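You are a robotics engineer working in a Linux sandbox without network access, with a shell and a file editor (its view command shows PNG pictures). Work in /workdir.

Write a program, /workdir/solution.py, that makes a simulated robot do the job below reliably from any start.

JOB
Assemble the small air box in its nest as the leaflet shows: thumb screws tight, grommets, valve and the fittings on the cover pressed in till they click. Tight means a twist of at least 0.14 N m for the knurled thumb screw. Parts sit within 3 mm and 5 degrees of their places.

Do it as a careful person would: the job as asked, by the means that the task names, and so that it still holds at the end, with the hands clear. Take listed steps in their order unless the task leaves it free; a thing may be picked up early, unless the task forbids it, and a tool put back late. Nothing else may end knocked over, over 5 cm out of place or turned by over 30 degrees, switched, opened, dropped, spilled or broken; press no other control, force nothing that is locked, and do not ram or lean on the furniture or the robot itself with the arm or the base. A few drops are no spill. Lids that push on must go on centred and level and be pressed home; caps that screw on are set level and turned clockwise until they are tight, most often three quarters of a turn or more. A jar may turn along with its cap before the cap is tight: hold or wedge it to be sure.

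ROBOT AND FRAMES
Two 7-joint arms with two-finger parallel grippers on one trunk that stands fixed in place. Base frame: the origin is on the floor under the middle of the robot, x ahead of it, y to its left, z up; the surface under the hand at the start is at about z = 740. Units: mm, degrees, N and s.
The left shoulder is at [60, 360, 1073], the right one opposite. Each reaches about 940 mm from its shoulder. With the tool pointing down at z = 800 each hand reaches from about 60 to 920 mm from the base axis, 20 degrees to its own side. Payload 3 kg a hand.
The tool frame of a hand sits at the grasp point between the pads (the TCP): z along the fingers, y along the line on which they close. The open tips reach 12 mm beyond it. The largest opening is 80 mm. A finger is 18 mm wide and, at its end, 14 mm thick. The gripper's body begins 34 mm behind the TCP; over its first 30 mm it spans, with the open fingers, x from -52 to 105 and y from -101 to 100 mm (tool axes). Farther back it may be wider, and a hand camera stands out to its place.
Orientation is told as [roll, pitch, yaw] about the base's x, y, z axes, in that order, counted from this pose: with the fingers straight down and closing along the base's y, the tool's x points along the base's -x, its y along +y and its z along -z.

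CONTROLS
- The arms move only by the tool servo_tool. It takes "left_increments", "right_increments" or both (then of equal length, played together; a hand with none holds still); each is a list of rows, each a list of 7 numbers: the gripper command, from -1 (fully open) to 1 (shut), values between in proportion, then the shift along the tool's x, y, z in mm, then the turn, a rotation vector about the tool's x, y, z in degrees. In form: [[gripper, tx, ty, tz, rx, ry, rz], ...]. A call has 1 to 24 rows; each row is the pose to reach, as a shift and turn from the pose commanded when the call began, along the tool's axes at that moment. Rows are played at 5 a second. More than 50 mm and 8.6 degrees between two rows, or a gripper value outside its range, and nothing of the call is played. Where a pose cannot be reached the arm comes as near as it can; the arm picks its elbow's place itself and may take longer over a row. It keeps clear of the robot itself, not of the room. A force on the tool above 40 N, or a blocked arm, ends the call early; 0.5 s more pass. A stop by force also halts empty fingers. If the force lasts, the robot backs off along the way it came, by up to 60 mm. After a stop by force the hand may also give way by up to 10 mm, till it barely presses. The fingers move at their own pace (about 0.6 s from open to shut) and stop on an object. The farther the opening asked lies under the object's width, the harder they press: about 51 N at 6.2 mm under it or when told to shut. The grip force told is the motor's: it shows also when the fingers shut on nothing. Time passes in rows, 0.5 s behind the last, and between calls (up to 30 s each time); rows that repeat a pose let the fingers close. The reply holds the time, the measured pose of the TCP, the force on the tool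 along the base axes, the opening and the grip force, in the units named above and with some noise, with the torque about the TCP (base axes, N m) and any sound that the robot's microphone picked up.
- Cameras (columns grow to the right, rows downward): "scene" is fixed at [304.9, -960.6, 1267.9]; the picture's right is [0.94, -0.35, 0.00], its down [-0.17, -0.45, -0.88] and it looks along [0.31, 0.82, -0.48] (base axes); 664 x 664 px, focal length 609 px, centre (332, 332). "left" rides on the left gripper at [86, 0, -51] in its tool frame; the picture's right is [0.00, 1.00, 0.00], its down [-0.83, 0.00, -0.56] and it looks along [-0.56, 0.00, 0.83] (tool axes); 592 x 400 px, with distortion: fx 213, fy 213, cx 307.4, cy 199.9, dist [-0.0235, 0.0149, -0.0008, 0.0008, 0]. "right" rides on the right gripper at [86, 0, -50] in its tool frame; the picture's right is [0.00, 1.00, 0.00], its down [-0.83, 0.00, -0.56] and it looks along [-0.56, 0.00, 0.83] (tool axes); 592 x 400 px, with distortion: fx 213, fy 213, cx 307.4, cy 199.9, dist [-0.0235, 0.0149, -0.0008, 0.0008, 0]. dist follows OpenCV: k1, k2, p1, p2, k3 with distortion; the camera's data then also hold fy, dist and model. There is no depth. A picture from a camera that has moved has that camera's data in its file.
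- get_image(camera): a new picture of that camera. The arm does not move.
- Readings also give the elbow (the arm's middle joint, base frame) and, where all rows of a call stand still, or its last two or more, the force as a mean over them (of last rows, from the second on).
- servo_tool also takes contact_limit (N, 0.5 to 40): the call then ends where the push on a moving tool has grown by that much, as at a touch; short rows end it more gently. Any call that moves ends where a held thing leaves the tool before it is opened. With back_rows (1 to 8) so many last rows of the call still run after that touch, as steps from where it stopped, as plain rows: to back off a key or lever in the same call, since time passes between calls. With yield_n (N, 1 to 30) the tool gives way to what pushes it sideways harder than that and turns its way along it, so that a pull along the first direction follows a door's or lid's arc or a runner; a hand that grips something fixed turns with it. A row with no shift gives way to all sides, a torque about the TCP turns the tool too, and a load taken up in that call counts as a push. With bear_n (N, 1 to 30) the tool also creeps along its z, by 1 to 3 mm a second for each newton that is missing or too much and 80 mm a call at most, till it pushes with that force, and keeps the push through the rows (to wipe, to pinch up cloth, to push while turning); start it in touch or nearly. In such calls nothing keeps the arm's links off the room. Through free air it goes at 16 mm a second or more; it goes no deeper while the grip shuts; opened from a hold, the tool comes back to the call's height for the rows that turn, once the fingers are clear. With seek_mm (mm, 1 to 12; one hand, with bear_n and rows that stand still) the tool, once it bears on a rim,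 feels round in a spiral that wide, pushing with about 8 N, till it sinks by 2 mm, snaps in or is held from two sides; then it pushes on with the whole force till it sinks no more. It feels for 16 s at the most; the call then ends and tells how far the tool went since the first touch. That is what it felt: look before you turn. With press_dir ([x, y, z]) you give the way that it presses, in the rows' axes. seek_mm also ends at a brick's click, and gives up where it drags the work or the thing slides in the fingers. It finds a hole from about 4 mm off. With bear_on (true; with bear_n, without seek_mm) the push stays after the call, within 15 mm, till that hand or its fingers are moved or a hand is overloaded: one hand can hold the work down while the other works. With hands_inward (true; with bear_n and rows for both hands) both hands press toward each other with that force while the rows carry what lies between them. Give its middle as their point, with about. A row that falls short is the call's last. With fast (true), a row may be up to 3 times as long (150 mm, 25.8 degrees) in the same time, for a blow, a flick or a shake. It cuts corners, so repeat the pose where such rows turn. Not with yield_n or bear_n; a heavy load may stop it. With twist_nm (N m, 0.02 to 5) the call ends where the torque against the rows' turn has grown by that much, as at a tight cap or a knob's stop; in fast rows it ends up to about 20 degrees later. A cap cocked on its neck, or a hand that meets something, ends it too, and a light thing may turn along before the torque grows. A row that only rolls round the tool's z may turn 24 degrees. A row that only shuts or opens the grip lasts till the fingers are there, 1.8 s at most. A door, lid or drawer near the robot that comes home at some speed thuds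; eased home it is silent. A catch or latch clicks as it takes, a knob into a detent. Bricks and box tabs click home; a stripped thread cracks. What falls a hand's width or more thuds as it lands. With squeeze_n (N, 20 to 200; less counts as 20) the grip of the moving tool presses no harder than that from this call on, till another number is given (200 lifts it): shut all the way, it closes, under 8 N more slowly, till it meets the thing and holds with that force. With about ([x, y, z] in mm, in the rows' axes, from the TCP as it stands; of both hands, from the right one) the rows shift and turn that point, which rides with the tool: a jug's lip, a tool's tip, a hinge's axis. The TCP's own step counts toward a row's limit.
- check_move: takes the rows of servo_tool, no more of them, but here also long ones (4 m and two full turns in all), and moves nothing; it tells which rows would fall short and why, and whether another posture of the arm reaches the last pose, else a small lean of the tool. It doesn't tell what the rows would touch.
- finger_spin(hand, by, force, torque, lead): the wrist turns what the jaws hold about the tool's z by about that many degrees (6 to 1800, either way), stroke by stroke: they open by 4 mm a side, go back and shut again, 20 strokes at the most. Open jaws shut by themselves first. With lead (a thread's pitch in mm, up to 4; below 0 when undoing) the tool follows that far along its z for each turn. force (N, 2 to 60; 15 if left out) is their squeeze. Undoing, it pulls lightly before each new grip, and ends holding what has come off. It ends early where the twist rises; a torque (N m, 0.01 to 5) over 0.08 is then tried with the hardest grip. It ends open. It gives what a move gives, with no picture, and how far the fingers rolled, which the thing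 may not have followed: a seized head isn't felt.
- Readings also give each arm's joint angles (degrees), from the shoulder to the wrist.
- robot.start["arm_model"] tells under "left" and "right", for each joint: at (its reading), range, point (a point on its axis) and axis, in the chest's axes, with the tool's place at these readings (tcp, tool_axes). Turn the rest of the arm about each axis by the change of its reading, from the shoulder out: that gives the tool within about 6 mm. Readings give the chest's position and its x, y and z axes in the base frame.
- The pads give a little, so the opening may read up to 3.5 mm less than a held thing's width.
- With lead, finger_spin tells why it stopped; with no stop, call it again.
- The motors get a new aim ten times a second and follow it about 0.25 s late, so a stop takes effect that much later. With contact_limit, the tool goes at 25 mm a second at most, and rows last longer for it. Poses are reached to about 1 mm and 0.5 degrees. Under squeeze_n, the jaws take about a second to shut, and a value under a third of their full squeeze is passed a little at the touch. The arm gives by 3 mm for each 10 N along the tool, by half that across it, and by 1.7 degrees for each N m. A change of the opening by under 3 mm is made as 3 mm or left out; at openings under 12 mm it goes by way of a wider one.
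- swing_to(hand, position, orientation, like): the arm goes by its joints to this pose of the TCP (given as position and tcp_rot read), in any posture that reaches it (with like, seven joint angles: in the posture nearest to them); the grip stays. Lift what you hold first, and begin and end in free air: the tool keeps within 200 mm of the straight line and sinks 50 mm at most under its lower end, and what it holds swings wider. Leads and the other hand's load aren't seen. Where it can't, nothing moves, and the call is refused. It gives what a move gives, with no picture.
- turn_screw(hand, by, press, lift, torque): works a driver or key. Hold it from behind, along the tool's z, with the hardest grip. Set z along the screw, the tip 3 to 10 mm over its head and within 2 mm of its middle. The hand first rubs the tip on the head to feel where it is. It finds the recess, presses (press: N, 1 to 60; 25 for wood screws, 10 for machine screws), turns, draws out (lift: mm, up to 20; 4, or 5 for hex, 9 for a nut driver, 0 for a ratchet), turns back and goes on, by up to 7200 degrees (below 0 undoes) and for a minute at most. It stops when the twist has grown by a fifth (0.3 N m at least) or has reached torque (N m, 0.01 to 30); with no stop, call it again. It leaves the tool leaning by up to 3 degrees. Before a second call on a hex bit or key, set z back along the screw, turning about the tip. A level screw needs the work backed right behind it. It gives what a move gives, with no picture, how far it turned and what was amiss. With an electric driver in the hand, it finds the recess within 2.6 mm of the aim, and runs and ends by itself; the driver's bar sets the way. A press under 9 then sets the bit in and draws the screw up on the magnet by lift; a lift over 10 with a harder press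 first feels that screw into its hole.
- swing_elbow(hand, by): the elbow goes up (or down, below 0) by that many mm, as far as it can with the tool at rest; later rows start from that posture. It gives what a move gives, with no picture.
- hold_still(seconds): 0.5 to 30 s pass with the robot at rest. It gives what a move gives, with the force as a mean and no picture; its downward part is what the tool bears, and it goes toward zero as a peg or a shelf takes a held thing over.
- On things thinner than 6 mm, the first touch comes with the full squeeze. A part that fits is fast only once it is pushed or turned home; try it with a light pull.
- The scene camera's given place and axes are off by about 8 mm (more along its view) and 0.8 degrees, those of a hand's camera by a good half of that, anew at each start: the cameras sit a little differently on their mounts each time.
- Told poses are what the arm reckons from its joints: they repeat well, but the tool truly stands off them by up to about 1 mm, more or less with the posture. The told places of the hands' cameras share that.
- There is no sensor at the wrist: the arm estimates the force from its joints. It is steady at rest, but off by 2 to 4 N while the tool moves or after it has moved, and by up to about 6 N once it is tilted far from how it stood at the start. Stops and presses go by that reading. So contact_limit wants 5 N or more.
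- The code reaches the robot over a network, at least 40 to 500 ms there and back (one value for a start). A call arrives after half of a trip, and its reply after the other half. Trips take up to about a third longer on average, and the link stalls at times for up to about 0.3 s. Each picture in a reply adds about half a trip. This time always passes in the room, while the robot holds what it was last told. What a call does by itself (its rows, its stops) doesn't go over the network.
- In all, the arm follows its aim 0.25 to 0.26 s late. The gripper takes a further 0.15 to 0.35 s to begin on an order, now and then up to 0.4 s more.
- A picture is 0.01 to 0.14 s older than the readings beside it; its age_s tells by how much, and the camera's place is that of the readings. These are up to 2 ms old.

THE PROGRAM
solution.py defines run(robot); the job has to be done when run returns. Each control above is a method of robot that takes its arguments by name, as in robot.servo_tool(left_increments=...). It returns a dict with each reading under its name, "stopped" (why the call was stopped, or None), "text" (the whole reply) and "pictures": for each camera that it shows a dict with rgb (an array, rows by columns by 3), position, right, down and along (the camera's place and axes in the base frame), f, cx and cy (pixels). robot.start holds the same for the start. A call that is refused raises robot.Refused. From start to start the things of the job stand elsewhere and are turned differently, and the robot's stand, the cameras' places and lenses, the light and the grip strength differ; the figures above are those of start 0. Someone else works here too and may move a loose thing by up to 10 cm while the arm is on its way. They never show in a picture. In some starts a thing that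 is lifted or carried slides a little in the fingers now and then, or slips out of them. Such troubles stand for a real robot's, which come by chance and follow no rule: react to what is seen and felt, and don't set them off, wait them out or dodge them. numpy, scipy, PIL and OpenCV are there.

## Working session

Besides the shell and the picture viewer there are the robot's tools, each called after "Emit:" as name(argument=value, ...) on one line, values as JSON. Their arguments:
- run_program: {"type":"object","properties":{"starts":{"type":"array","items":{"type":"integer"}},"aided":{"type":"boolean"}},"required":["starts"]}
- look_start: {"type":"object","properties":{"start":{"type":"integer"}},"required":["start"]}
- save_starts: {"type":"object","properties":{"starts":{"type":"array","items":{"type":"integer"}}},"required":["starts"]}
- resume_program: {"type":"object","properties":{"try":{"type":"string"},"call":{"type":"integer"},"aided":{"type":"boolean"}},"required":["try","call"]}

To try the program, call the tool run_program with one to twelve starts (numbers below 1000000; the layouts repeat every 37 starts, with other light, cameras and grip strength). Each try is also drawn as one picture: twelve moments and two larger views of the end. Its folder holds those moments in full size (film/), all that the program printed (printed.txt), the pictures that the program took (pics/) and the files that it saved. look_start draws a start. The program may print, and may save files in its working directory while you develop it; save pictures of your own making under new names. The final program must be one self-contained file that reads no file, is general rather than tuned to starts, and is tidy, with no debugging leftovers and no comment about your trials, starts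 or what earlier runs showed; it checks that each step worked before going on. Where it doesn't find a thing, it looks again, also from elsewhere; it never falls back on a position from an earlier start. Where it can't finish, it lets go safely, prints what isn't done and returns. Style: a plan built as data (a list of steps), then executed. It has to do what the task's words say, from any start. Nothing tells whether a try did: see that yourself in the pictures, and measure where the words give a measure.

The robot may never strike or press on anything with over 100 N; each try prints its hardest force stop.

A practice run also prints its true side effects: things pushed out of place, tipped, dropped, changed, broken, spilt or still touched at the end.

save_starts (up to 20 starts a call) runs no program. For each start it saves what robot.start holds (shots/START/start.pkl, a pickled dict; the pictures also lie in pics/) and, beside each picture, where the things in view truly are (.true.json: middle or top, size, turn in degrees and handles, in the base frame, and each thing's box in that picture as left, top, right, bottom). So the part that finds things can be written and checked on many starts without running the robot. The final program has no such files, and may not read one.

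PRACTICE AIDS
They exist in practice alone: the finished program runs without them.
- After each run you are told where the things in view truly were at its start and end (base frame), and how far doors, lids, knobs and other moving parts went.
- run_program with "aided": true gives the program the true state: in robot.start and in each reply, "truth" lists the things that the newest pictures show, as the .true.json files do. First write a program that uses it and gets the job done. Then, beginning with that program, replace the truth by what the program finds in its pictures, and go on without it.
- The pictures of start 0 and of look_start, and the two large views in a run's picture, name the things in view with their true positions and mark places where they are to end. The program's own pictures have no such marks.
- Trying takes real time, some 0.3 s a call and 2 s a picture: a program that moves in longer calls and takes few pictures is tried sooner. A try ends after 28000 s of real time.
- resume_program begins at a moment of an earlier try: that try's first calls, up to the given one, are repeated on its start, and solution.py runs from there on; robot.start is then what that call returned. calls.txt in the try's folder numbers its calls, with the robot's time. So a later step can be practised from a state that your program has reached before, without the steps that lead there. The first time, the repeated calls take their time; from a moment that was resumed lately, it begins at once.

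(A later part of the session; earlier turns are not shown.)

```bash
cd /workdir && ls src && wc -l src/* && cat src/70_job.py
```

```text
10_geom.py
20_shape.py
25_parts.py
28_hand.py
30_view.py
40_arm.py
50_find.py
60_plan.py
65_bench.py
70_job.py
80_run.py
    92 src/10_geom.py
   150 src/20_shape.py
   108 src/25_parts.py
    96 src/28_hand.py
   253 src/30_view.py
   239 src/40_arm.py
   356 src/50_find.py
   272 src/60_plan.py
   248 src/65_bench.py
   539 src/70_job.py
    76 src/80_run.py
  2429 total

# -------------------------------------------------------------------- the job

@dataclass(frozen=True, eq=False)
class Seat:
    """Where a part goes, in the frame of its base. Heights count from there."""
    kind: str
    base: str
    pose: np.ndarray
    entry: float            # the height at which the part meets the rim of its place
    let_go: float           # the height at which the jaws may open
    push: float = 0         # the force with which it is pushed home
    rest: float = 0         # for parts that click in: the height at which they lie before that

    def lines_up(self, other):
        return self.base == other.base and np.allclose(self.pose[:2, 3], other.pose[:2, 3])


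def mirrored(*offsets):
    return [np.array((*offset, 0)) for x, y in offsets for offset in dict.fromkeys((a * x, b * y) for a in SIGNS for b in SIGNS)]


SCREW_HEAD = 21.3
# The offsets from its aim at which a part is tried in its place, in rounds with a new look before each.
# They reach farthest along x, the way in which the camera looks.
PECKS = (mirrored((0, 0), (1.2, 0), (0.6, 1), (2.4, 0)), mirrored((0, 0), (1.2, 0), (1.8, 1), (0, 1.9)),
         mirrored((0, 0.7), (3.5, 0), (3, 1), (1.2, 2)))


class Job(Bench):
    """Picks parts up and fits them."""

    def __init__(self, robot, wanted):
        super().__init__(robot, wanted)
        self.done, self.pressed, self.tries, self.random = set(), set(), Counter(), np.random.default_rng(0)
        self.sore, self.faults = [], Counter()      # tool poses that have failed, and how often each seat or thing has

    def seated(self, seat, above=0.0):
        return Thing(seat.kind, SHAPES[seat.kind], raised(self.the(seat.base).pose @ seat.pose, above))

    def target(self, seat, arms, choice=None, thing=None):
        end = site(self.seated(seat, seat.let_go), arms, self.relief(thing), self.sore, choice)
        end.seat = seat
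        return end

    def table_sites(self, kind, arms, choice=None, as_it_is=None):
        """Sites on the bare table where a part can be set down."""
        (x, y), relief = self.the("housing").pose[:2, 3], self.relief()
        box, rounds = ((x - 240, x + 200, y - 600, y + 600), 2) if HANDLING[kind].large else ((x - 200, x + 100, y - 450, y + 450), 1)
        return [site(thing, arms, relief, self.sore, choice, HANDLING[kind].rights, price)
                for spot in free_spots(kind, self.arms, relief, box, rounds)
                for thing, price in resting(kind, spot, as_it_is) if relief.at(thing.skin, 10).max() == TABLE]

    def stops(self, kind):
        """Pairs of sites for setting a part down and taking it up again: on the table, or in a free hole of the trays."""
        relief = self.relief()
        stops = [(down, site(down.thing, self.arms, relief, self.sore)) for down in self.table_sites(kind, self.arms)]
        for hole, yaw in itertools.product(HANDLING[kind].holes, range(0, 360, 30)):
            seat = Seat(kind, "nest", flat(*hole, yaw), 8, 2)
            thing = self.seated(seat)
            if relief.at(thing.middle, 26) < thing.pose[2, 3] + seat.entry + 3 and not self.the("nest").shape.blocks(
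                    place(seat.pose, thing.shape.skin), 1).any():
                stop = site(thing, self.arms, relief, self.sore)
                stop.seat = seat
                stops.append((stop, stop))
        return stops

    def way(self, thing, seat, toll=2.0):
        """The moves that take a part to its seat. Without a seat, or from a tight spot, the one that takes it into the open."""
        rolls = HANDLING[thing.kind].rolls if thing.pose[2, 3] < TABLE + 1.2 and tilt(thing.pose) < 8 else (0,)
        start, lying = [site(thing, self.arms, self.relief(), self.sore, rolls=rolls)], thing.pose[:3, :3]
        ends = [self.target(seat, self.arms, None, thing)] if seat else self.table_sites(thing.kind, self.arms)
        way = cheapest_way(start, ends)
        if seat and not (way and way[0].price < 3 + toll):
            way = cheapest_way(start, ends, self.stops(thing.kind), toll)
        if tilt(thing.pose) > 150 and thing.kind in ("bush", "screw"):      # it stands on its head, and is let go so that it topples
            lying = turn(X, 118)
            way = way or cheapest_way(start, self.table_sites(thing.kind, self.arms, None, lying))
        effort = way[0].effort if way else np.inf
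        if effort > (3.5 if thing.shape.radius < 50 else 7) + toll and thing.kind not in LARGE:
            tight = pinch(thing, self.arms, self.relief(thing), self.sore, self.random)
            if tight.prices.min() + 2.5 < effort:
                return cheapest_way([tight], self.table_sites(thing.kind, self.arms, tight.grasps, lying)) or way
        return way

    def choose(self, seat):
        """The part that is easiest to take to a seat, and an arm for it."""
        def price(move):
            thing = move.start.thing
            return min(move.price, move.start.prices.min() + 6, 99) - 3 * thing.score + 5 * self.caged(thing)

        relief, end = self.relief(), self.target(seat, self.arms)
        move = min((Move(site(thing, self.arms, relief, self.sore), end) for thing in self.loose(seat.kind)), key=price)
        return move.start.thing, self.arms[move.arm] if move.price < np.inf else self.nearer_arm(move.start.thing.middle)

    def find(self, seat):
        """The part for a seat, seen from close by. One in doubt is taken only if the whole bench shows no better."""
        for _ in range(2):
            for _ in itertools.chain([None], self.search(seat.kind)):
                while self.loose(seat.kind):
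                    thing, arm = self.choose(seat)
                    if self.examine(arm, thing) and not self.uncage(thing):
                        return thing
            self.refuted.clear()
            self.obscure.add(seat.kind)
        raise DeadEnd(f"no {seat.kind} is to be seen")

    @staticmethod
    def grip(arm, kind, width):
        """Closes the jaws on a part, on a hard one by stages so as not to jolt it. False if it isn't about that wide."""
        handling = HANDLING[kind]
        if handling.soft:
            return arm.squash(width)
        for opening in (width + 3.2, width - 0.2):
            if 12 < opening < arm.asked - 3:
                arm.jaws(opening, squeeze_n=handling.squeeze)
        arm.jaws(0, squeeze_n=handling.squeeze)
        return arm.grip_force > 3.5 and width - 4.5 < arm.opening < width + 2.5

    def take(self, move):
        """Grips a part and lifts it."""
        arm, thing = self.arms[move.arm], move.start.thing
        self.travel(arm, raised(move.take, 35), move.opening)
        seen = fit(thing, [arm.look()], self.beside(thing), (5, 3, 2, 1.5), SLIDING, thing)
        self.sore.append(move.take)
        if seen.score < 0.15:
            self.faults[thing] += 1
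            if self.faults[thing] > 1:
                self.refute(thing)
            raise Setback(f"the {thing.kind} is not where it was")
        tool = shifted(move.take, 0.75 * (seen.middle - thing.middle))
        arm.settle(raised(tool, 28))
        if arm.feel(tool) > 2:
            raise Setback(f"the hand met something on its way to the {thing.kind}")
        as_planned = self.grip(arm, thing.kind, move.width)
        if not (as_planned or move.start.pinched and 3 < arm.opening < move.width + 6 and arm.grip_force > 3.5):
            arm.jaws(move.opening)
            raise Setback(f"the jaws did not close on the {thing.kind} as planned")
        self.things.remove(thing)
        arm.held = thing.at(shifted(inverse(move.grasp), (tool - arm.pose)[2, 3] * arm.pose[2, :3]))
        arm.width, arm.gripped = move.width if as_planned else arm.opening + 1, arm.opening
        arm.move(raised(arm.pose, 35), speed=70)
        self.check_load(arm, arm.look())
        self.sore.pop()
        return arm

    def check_load(self, arm, view):
        """Measures how the held part lies between the jaws. It is taken to lie as before unless another way fits much better."""
        held = arm.held
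        around = [t.at(inverse(arm.pose) @ t.pose) for t in self.beside(held.at(arm.pose @ held.pose))]
        ways = [(held.pose, 1.2)] + [(shifted(held.pose, d * way), 1 - 0.3 * (way @ DEPTH[:3]) ** 4)
                                     for d in (-3, 3, 7) for way in (Z, -arm.pose[2, :3])] \
            + [(twisted(held.pose, turn(Y, a), 7 * Z), 0.9) for a in (-14, 14)] \
            + [(held.pose @ flat(0, 0, 0, a), 1) for a in (-12, 12) if held.kind == "elbow"]
        squashes = [1] + [(arm.opening + 1) / arm.width] * bool(8 < arm.opening < arm.width - 2.5)
        fits = {fit(held.at(T), [view.from_tool(squash)], around, (4, 3, 2, 1.5), IN_JAWS, held.at(T)): credit
                for T, credit in ways for squash in squashes}
        best = max(fits, key=lambda t: t.score * fits[t])
        if not arm.holding or arm.gripped < 3 and best.score < 0.2:
            raise Lost(f"the {held.kind} is not in the hand")
        arm.held = best if best.score > 0.2 else held

    @staticmethod
    def grasp(arm):
        """The choice of grasps of a loaded hand: the one it has, and dearer ones close to it for borderline cases."""
        near = [np.eye(4)] + [twisted(frame(-1.2 * Z), turn(Y, lean), 8 * Z) for lean in (0, -4, 4)]
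        return inverse(arm.held.pose) @ near, np.full(4, arm.width), np.array([0, 12, 13, 13])

    def release(self, arm, opening):
        thing, arm.held = arm.held.at(arm.pose @ arm.held.pose), None
        self.things.append(thing)
        arm.jaws(opening)
        arm.move(raised(arm.pose, 25), speed=70)
        return thing

    def set_down(self, arm, end=None):
        """Sets the held part on the table: at a planned site if that will do, else at the easiest."""
        kind, choice = arm.held.kind, self.grasp(arm)
        sites = [site(end.thing, [arm], self.relief(), self.sore, choice, HANDLING[kind].rights)] if end else []
        if not sites or sites[0].prices.min() > 8:
            sites += self.table_sites(kind, [arm], choice, (arm.pose @ arm.held.pose)[:3, :3])
        best = min((Move(s, s) for s in sites), key=lambda move: move.price, default=None)
        if not best or best.price == np.inf:
            raise Setback(f"there is no place for the {kind}")
        self.sore.append(best.give)
        self.travel(arm, raised(best.give, 14))
        arm.feel(raised(best.give, -2))
        self.sore.pop()
        return self.release(arm, best.opening)

    def insert(self, arm, seat, base=None):
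        """Puts the held part into its place and lets it go. The base is looked at from there, unless it is given."""
        known, hidden = self.the(seat.base), bool(base)
        target = self.target(seat, [arm], self.grasp(arm))
        move = Move(target, target)
        if move.price == np.inf:
            raise Setback(f"the {seat.kind} can't be fitted with this grasp")
        base, home = base or known, inverse(known.pose) @ raised(move.give, -seat.let_go) @ inverse(move.grasp)
        shallow = seat.rest > seat.entry - 4        # its height doesn't tell whether it is in: that has to be felt for

        def tool(above, aside=0 * X):
            return shifted(base.pose @ home @ inverse(arm.held.pose), above * Z + turn(Z, heading(move.give)) @ aside)

        def high():
            return arm.pose[2, 3] - tool(0)[2, 3]

        def sinks():
            touch = high()
            arm.bear(18, 4)
            if not self.heard.clicked and high() > max(touch - 0.9, seat.entry - 2):
                arm.bear(18, 4, seek_mm=3)
            return self.heard.clicked or high() < seat.entry + 1

        def goes_in(aside):
            arm.settle(tool(high(), aside))
            arm.feel(tool(seat.let_go - 1.5, aside), 6 if seat.kind in LARGE else 11)
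            if self.heard.clicked or high() < min(seat.let_go + 2, seat.entry - 2) or shallow and sinks():
                if seat.kind == "screw":        # it draws the cover into line with the housing
                    off = ((self.the("housing").pose - known.pose) @ seat.pose)[:3, 3] * (1, 1, 0)
                    arm.settle(shifted(tool(seat.let_go, aside), off))
                    known.pose = shifted(known.pose, off)
                return True
            arm.move(raised(arm.pose, max(seat.entry + 3 - high(), 3)))
            return False

        hover = min(seat.entry + np.array([14, 24, 34]),       # as low as the camera still sees the part over the walls
                    key=lambda h: known.hides(place(tool(h), arm.held.skin), place(tool(h), CAMERA)).mean() + h / 300)
        self.travel(arm, tool(hover))
        for pecks in PECKS:
            for _ in range(3):
                view = arm.look()
                self.check_load(arm, view)
                base = base if hidden else self.sighted(known, [view])
                miss = gap(arm.pose, tool(hover))
                arm.settle(tool(hover))
                if miss[0] < 1.5 and miss[1] < 2:
                    break
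            self.heard.clicked = False
            arm.feel(tool(seat.entry + 3))
            if any(map(goes_in, [0 * X] if shallow else pecks)) and not (seat.kind == "screw" and self.has_slid(arm)):
                return self.release(arm, move.opening)
            arm.move(raised(arm.pose, hover - high()), speed=70)
        self.sore.append(tool(seat.let_go))
        raise Setback(f"the {seat.kind} does not go in")

    def has_slid(self, arm):
        """Whether the held part has given way between the jaws."""
        before = arm.held
        self.check_load(arm, arm.look())
        moved = gap(before.pose, arm.held.pose)[0] > 3.5 or angle(before.pose[:3, 2], arm.held.pose[:3, 2]) > 8
        return moved and arm.held.score > 0.35

    def locate(self, thing, seat):
        """Looks how a part lies on its base. False if it is off its seat."""
        arm = next((arm for arm in self.arms if not arm.parked), self.nearer_arm(thing.middle))
        views = self.look_round(arm, thing.skin[::len(thing.skin) // 30], (140, 180, 230), 3, self.relief(thing))
        base, seen = self.the(seat.base), fit(thing, views, self.beside(thing))
        if seen.score < 0.2:
            raise Setback(f"the {thing.kind} is not in its place")
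        thing.pose = base.pose @ inverse(self.sighted(base, views).pose) @ seen.pose
        if not self.lies_in(thing, seat):
            return False
        thing.pose = flat(*thing.pose[:2, 3], self.seated(seat).pose[2, 3], heading(thing.pose))
        return True

    def locate_base(self, seat):
        self.locate(*next((thing, its) for its, thing in self.fitted.items() if its.kind == seat.base))

    def lies_in(self, thing, seat):
        """Whether a part lies in a seat, if not yet pressed home."""
        pitch, offset = 360 / HANDLING[seat.kind].symmetry, inverse(self.seated(seat).pose) @ thing.pose
        offset[2, 3] -= np.clip(offset[2, 3], 0, max(seat.rest, seat.entry - 3) if seat.push else 0)
        distance, yaw = np.linalg.norm(offset[:3, 3]), abs((heading(offset) + pitch / 2) % pitch - pitch / 2) * (pitch > 90)
        if seat.kind in ("filter", "cover"):
            return distance < 2 and np.hypot(tilt(offset), yaw) < 1.5
        return distance < 2.5 and yaw < 3 and tilt(offset) < (3.5 if thing.shape.radius > 50 else 8)

    def set_aside(self, thing):
        if self.examine(self.nearer_arm(thing.middle), thing):
            self.carry(thing, None)

    def riders(self, thing):
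        """The small loose parts that lie within a thing's outline."""
        outline = cv2.convexHull(thing.skin[:, :2].astype("f4"))
        return [t for t in self.loose() if t.kind in SMALL and max(cv2.pointPolygonTest(outline, tuple(p[:2]), True) for p in t.skin[::5]) > 1]

    def caged(self, thing):
        """Whether a part lies low in a cell of the grid, where the fingers can hardly get at it."""
        return tilt(thing.pose) > 15 and thing.skin[:, 2].min() < TABLE + 4 and any(thing in self.riders(t) for t in self.loose("grid"))

    def uncage(self, thing):
        """Frees a caged part by lifting the grid away. False if it isn't caged, or if that can't be done."""
        if not self.caged(thing) or self.faults["grid"] > 2 or not self.way(self.the("grid"), None):
            return False
        self.faults["grid"] += 1
        grid = self.the("grid")
        for rider in self.riders(grid):
            if not self.caged(rider):
                self.set_aside(rider)
        self.set_aside(grid)
        return True

    def clear_off(self, thing):
        """Sets aside what lies within a thing's outline, but for the only part of its own kind."""
        for rider in self.riders(thing):
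            if rider.kind != thing.kind or self.wanted[thing.kind] > 1:
                self.set_aside(rider)

    def drag(self, thing):
        """Draws a part out of a tight spot, or into easier reach. False if there is no way to do so."""
        found = stroke(thing, self.arms, self.relief(thing), self.sore, self.random)
        if found:
            arm, tool, shift = found
            self.sore.append(tool)
            self.travel(arm, raised(tool, 14), 0)
            if arm.feel(raised(tool, -3)) < 6:
                start = arm.pose
                arm.play(between(start, shifted(start, shift), 5), contact_limit=15)
                thing.pose = shifted(thing.pose, (arm.pose - start)[:3, 3] * (0.8, 0.8, 0))
            arm.move(raised(arm.pose, 25), speed=70)
            self.forget(thing)
            next(self.search(thing.kind))
        return bool(found)

    def make_room(self, thing):
        """Sets aside the nearest loose thing that may be in the way of the hand."""
        def distance(other):
            return np.linalg.norm(other.skin - thing.middle, axis=1).min()

        for other in sorted((t for t in self.loose() if t is not thing and distance(t) < 160), key=distance):
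            if not self.examine(self.nearer_arm(other.middle), other):
                return
            if self.way(other, None):
                return self.carry(other, None)

    def carry(self, thing, seat):
        """Takes a part to its seat, by way of the table if one grasp won't do, and gives it as it lies then."""
        for toll in range(2, 14, 2):
            way = self.way(thing, seat, toll)
            failures = sum(np.linalg.norm(tool[:3, 3] - thing.middle) < 30 for tool in self.sore)
            if (not way or way[0].effort > 4 and failures % 3 == 2) and self.drag(thing):
                raise Setback(f"the {thing.kind} had to be drawn into the open first")
            if not way:
                if seat:
                    self.make_room(thing)
                raise Setback(f"there was no way to grip the {thing.kind}")
            arm, end = self.arms[way[0].arm], way[0].end
            if seat and end.seat is seat:
                base = None
                if seat.kind in LARGE:      # it will hide its base, so that is looked at first
                    self.travel(arm, raised(way[0].give, 60), 80)
                    base = self.sighted(self.the(seat.base), [arm.look()])
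                return self.insert(self.take(way[0]), seat, base)
            thing = self.insert(self.take(way[0]), end.seat) if end.seat else self.set_down(self.take(way[0]), end)
            if not self.examine(self.arms[way[len(way) > 1].arm], thing) and seat:
                raise Setback(f"the {thing.kind} is not where it was set down")
            if not seat:
                return thing
        raise Setback(f"the {thing.kind} does not come to lie as needed")

    def fit_part(self, seat):
        """Finds a part and puts it in its place. One that lies there already is left, unless that has been tried."""
        if seat in self.fitted:
            return
        thing = next((t for t in self.loose(seat.kind) if self.faults[seat] < 2 and self.lies_in(t, seat)), None)
        if not thing:
            self.clear_off(self.seated(seat))
            thing = self.find(seat)
            if thing.kind in LARGE:
                self.clear_off(thing)
            thing = self.carry(thing, seat)
        if (thing.shape.radius > 50 or thing.kind == "elbow") and not self.locate(thing, seat):     # others are checked later
            raise Setback(f"the {seat.kind} does not lie true")
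        if thing.shape is SHAPES["bushed grommet"]:
            upper, thing.shape = next(other for other in BUSHES if other.lines_up(seat)), SHAPES["grommet"]
            self.fitted[upper] = self.seated(upper)
            self.things.append(self.fitted[upper])
        self.fitted[seat] = thing

    def unfit(self, arm, seat, why):
        """Takes note that a part is not in its place after all, and that the one under it has to be checked."""
        self.faults[seat] += 1
        self.pressed.discard(seat)
        self.done -= {step for step in self.done if step.seat is seat
                      or step.action is Job.press and step.seat.lines_up(seat)}
        self.examine(arm, self.fitted.pop(seat))
        return Setback(why)

    def inspect(self, seat):
        """Looks whether a part is still in its seat."""
        thing, relief = self.fitted[seat], self.relief(self.fitted[seat])
        arm, top = self.nearer_arm(thing.middle), thing.skin[thing.skin[:, 2] > thing.skin[:, 2].max() - 7]
        views = self.look_round(arm, top[::len(top) // 30], (125, 155, 195), 2, relief)
        seen = judged(fit(thing, views, self.beside(thing), (4, 3, 2, 1.5), LEVEL), views, self.beside(thing), relief)
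        if seen.score < (0.3 if seat.kind == "grommet" else 0.12) or gap(seen.pose, thing.pose)[0] > 4:
            raise self.unfit(arm, seat, f"the {seat.kind} has left its place")

    def stance(self, tools, opening, thing):
        """The best arm and the best of some tool poses for working on a thing; no pose if there is no room."""
        relief, prices = self.relief(thing), []
        for arm in self.arms:
            postures, room = arm.chain.solve(np.concatenate([tools, [arm.pose]]))[0], arm.chain.leeway(tools)
            prices.append(abs(postures[:-1] - postures[-1]).max(1) / 300 + 3 * (arm is not self.nearer_arm(thing.middle))
                          + np.where(room > 0, 5 * (1 - room / 40).clip(0) ** 2, np.inf))
        prices += relief.crowding(tools, BODY, BODY_GRADES) + relief.crowding(tools, finger_points(opening), FINGER_GRADES) \
            + angle(tools[:, :3, 2], -Z) / 4
        arm, k = np.unravel_index(np.argmin(prices), prices.shape)
        return self.arms[arm], tools[k] if prices[arm, k] < np.inf else None

    def press(self, seat, paces=(1, 2.5, 4.5)):
        """Pushes a part home with the shut fingertips, harder and harder till it has clicked. A grommet may bear its bush."""
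        upper = next((other for other in self.fitted if other.kind == "bush" and other.lines_up(seat)), seat)
        thing, home, again = self.fitted[upper], self.seated(upper), seat in self.pressed
        top = place(home.pose, (0, 0, thing.shape.skin[:, 2].max()))
        arm, tool = self.stance(fingertips(top, (0, -12, 12, -24, 24)), 0, thing)
        if tool is None or self.relief(thing).at(top) > top[2]:
            if again:       # it has been built over since
                return
            self.make_room(thing)
            raise Setback(f"there is no room to press the {seat.kind}")
        if again and seat is upper and seat.kind == "grommet":
            self.inspect(seat)
        self.travel(arm, raised(tool, seat.entry + 5), 0)
        if again and not self.heard.loose:
            return
        self.heard.clicked &= not again
        high = arm.feel(raised(tool, -4)) - 4
        if -3 < high < max(seat.rest + 3, upper.entry - 1) and not (again and self.heard.clicked):
            if seat.rest > 3:
                arm.shove(seat.push)
            arm.bear(20 if self.heard.clicked and seat.rest > 3 else seat.push, 8)
            for pace in paces if seat.rest else ():
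                if not (self.heard.clicked or again and seat.rest > 3) or arm.pose[2, 3] - tool[2, 3] > 3:
                    arm.bear(15)
                    arm.play([raised(arm.pose, -depth) for depth in np.arange(pace, 16, pace)])
                    arm.bear(8)
            high = arm.pose[2, 3] - tool[2, 3]
        arm.move(raised(tool, 25), speed=70)
        leeway, self.heard.clicked = 3.5 if seat.rest and self.heard.clicked else 2.4, False
        if abs(high) > leeway:
            raise self.unfit(arm, upper, f"the {upper.kind} does not sit as deep as it should")
        thing.pose = home.pose
        self.pressed.add(seat)

    def mend(self):
        """After a pop: looks whether the bushes are still in, and presses the parts that click till it is made up for."""
        if self.heard.popped:
            for seat in [seat for seat in self.fitted if seat.kind == "bush"]:
                self.inspect(seat)
            self.heard.popped = False
            for paces, seat in itertools.product(((), (1,)), [seat for seat in self.fitted if seat.rest and seat in self.pressed]):
                if self.heard.loose:
                    self.press(seat, paces)
            self.heard.loose *= self.heard.popped

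    def reach_screw(self, seat):
        """Takes the shut fingers to over a screw. Gives the arm, and its pose on the head of one not yet turned in."""
        screw, nest = self.fitted[seat], self.the("nest")
        screw.pose = self.the("housing").pose @ COVER.pose @ seat.pose
        arm, head = self.stance(fingertips(place(screw.pose, (0, 0, 39 - TIP)), [0]), 32, screw)
        if head is None:
            self.make_room(screw)
            raise Setback("there is no room for the hand at a screw")
        self.travel(arm, raised(head, 32), 32)
        off = place(self.sighted(nest, [arm.look()]).pose @ inverse(nest.pose), screw.middle) - screw.middle
        top = shifted(raised(head, TIP + 4), 0.7 * off * (1, 1, 0))
        arm.move(raised(top, 15), 0)
        return arm, top

    def start_screw(self, seat):
        """Runs a screw less than half way in, so that the cover can still give to the others."""
        arm, top = self.reach_screw(seat)
        roll, heights = arm.joints[6], [arm.twirl(top)]
        while -7.5 < heights[-1] < 4 and heights[-1] > max(heights[0] - 1, -3) and len(heights) < 7:
            heights.append(arm.twirl(top))
        arm.roll_to(roll)
        if not -7.5 < heights[-1] < 4:
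            raise self.unfit(arm, seat, "a screw does not stand in its hole")

    def tighten(self, seat):
        """Runs a screw down onto the cover, and gives it a last turn with the hardest grip."""
        arm, top = self.reach_screw(seat)
        roll, heights = arm.joints[6], [arm.twirl(top) for _ in range(5)]
        arm.roll_to(roll)
        if not -7.5 < heights[-1] < 4:
            raise self.unfit(arm, seat, "a screw does not stand in its hole")
        arm.jaws(32)
        arm.feel(raised(top, heights[-1] - TIP))
        arm.settle(raised(top, heights[-1] - TIP))
        if not (self.grip(arm, "screw", SCREW_HEAD) and any(arm.spin(1800) for _ in range(4))):
            arm.jaws(32)
            arm.roll_to(roll)
            raise Setback("a screw does not draw down")
        self.fitted[seat].pose[2, 3] = self.seated(seat, -5.5).pose[2, 3]
        for _ in range(6):
            arm.jaws(32)
            arm.roll_to(roll)
            self.grip(arm, "screw", SCREW_HEAD)
            arm.jaws(0, squeeze_n=200)
            arm.play([arm.pose @ flat(0, 0, 0, a) for a in range(3, 46, 3)], twist_nm=0.3)
            if "torque" in arm.trouble:
                arm.play([arm.pose @ flat(0, 0, 0, a) for a in range(3, 19, 3)])
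                return arm.jaws(32)
        arm.jaws(32)
        raise Setback("a screw does not get tight")

    def hands_clear(self):
        for arm in self.arms:
            self.park(arm)

    def lay_down(self, arm):
        """Gets rid of a load: on a free spot if it can, else where the hand is."""
        for _ in range(3):
            try:
                arm.play(between(arm.pose, raised(arm.pose, 20), 14))
                self.check_load(arm, arm.look())
                return self.set_down(arm)
            except Setback as setback:
                if isinstance(setback, Lost) or not arm.held:
                    return
        arm.feel(raised(arm.pose, TABLE - arm.pose[2, 3]))
        self.release(arm, arm.opening + 12)

    def recover(self):
        """After a setback: hands up, and what they hold back on the table. What they have lost is looked for at once."""
        for arm in self.arms:
            load = arm.held
            if load:
                self.lay_down(arm)
            if arm.pose[2, 3] < TABLE + 160:
                arm.play(between(arm.pose, raised(arm.pose, 30), 14))
            if arm.held:
                self.last_seen[load.kind], arm.held = place(arm.pose, load.middle), None
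                self.refuted.clear()
                next(self.search(load.kind))

    def review(self):
        """Looks over the whole bench again."""
        self.take_stock(self.look_over(self.whole, 225, 40, self.arms), self.whole)
```

```bash
cd /workdir && cat src/80_run.py && ls runs | tail -30
```

```text
# ------------------------------------------------------------------- the plan

@dataclass(frozen=True, eq=False)
class Step:
    action: object
    seat: Seat = None

    def __str__(self):
        return self.action.__name__.replace("_", " ") + (f" ({self.seat.kind})" if self.seat else "")


def steps(seats, *actions):
    return [Step(action, seat) for seat in seats for action in actions]


GROMMETS = [Seat("grommet", "housing", flat(*ear, 17), entry=7.8, let_go=3, push=30, rest=1.5) for ear in EARS]
BUSHES = [Seat("bush", "housing", flat(*ear, 18.5), entry=16.9, let_go=1.5, push=30) for ear in EARS]
BAFFLE = Seat("baffle", "housing", flat(-18, 0, 11), entry=51, let_go=2.5)
VALVE = Seat("valve", "housing", flat(*VALVE_BOSS, 12), entry=7.3, let_go=1, push=30, rest=5.1)
GRID = Seat("grid", "housing", flat(0, 0, 33.7), entry=28.3, let_go=3)
FILTER = Seat("filter", "housing", flat(0, 0, 44), entry=18, let_go=3)
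COVER = Seat("cover", "housing", flat(0, 0, 63.1), entry=4.5, let_go=2.2)
SCREWS = [Seat("screw", "cover", flat(*LUGS[k], -0.6), entry=10.6, let_go=7.2) for k in (0, 3, 1, 2)]
FITTINGS = [Seat("bung", "cover", flat(*BUNG_BOSS, 24), entry=7.5, let_go=2, push=30, rest=5.6),
            Seat("elbow", "cover", flat(*ELBOW_BOSS, 24, 180), entry=7.5, let_go=2, push=30, rest=5.6),
            Seat("sensor", "cover", flat(*SENSOR_BOSS, 25.1, -90), entry=6.6, let_go=2, push=30, rest=4.5),
            Seat("straightener", "cover", flat(*TUBE, 43.9), entry=13.7, let_go=2, push=8),
            Seat("cap", "cover", flat(*TUBE, 48.1), entry=9.5, let_go=2, push=30, rest=1.3)]
MEND = Step(Job.mend)

PLAN = [
    Step(Job.survey),
    *steps(GROMMETS, Job.fit_part, Job.press),
    *steps(BUSHES, Job.fit_part, Job.press),
    MEND,
    *steps([BAFFLE], Job.fit_part),
    *steps([VALVE], Job.fit_part, Job.press),
    *steps(BUSHES, Job.inspect),
    *steps([GRID, FILTER, COVER], Job.fit_part),
    *steps(SCREWS, Job.locate_base, Job.fit_part, Job.start_screw),
    *steps(SCREWS, Job.tighten),
    *steps(FITTINGS, Job.fit_part, Job.press),
    *steps(BUSHES, Job.inspect),
    Step(Job.hands_clear),
]
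ATTEMPTS = 10


def attempt(job, step):
    """Carries out a step, or else recovers from the setback. A pop calls for mending before the work goes on."""
    troubles = (Setback, job.arms[0].robot.Refused)
    try:
        step.action(job, *[step.seat] * bool(step.seat))
        job.done.add(step)
    except troubles as setback:
        print(f"{step}: {setback}")
        job.tries[step] += ATTEMPTS if isinstance(setback, DeadEnd) else 1
        with contextlib.suppress(*troubles):
            job.recover()
            if job.tries[step] in (3, 6) and step.action is Job.fit_part:
                job.review()
    if job.heard.popped and MEND in job.done and job.faults[MEND] < ATTEMPTS:
        job.faults[MEND] += 1
        job.done.remove(MEND)


def run(robot):
    job = Job(robot, Counter(step.seat.kind for step in PLAN if step.action is Job.fit_part))
    while (to_do := [step for step in PLAN if step not in job.done]) and job.tries[to_do[0]] < ATTEMPTS:
        attempt(job, to_do[0])
    if to_do:
        attempt(job, PLAN[-1])
        print("Not done:", ", ".join(str(step) for step in PLAN if step not in job.done))
    else:
        print("The air box is assembled.")
074_start176
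074_start177
075_start177
076_start177
077_start177
078_start177
079_start177
080_start177
081_start171
082_start171
083_start178
083_start179
083_start180
083_start181
083_start182
083_start183
083_start184
083_start185
083_start186
083_start187
084_start600030
084_start600031
084_start600064
084_start600065
084_start600067
084_start600101
084_start600102
084_start600138
084_start600139
084_start600175
```

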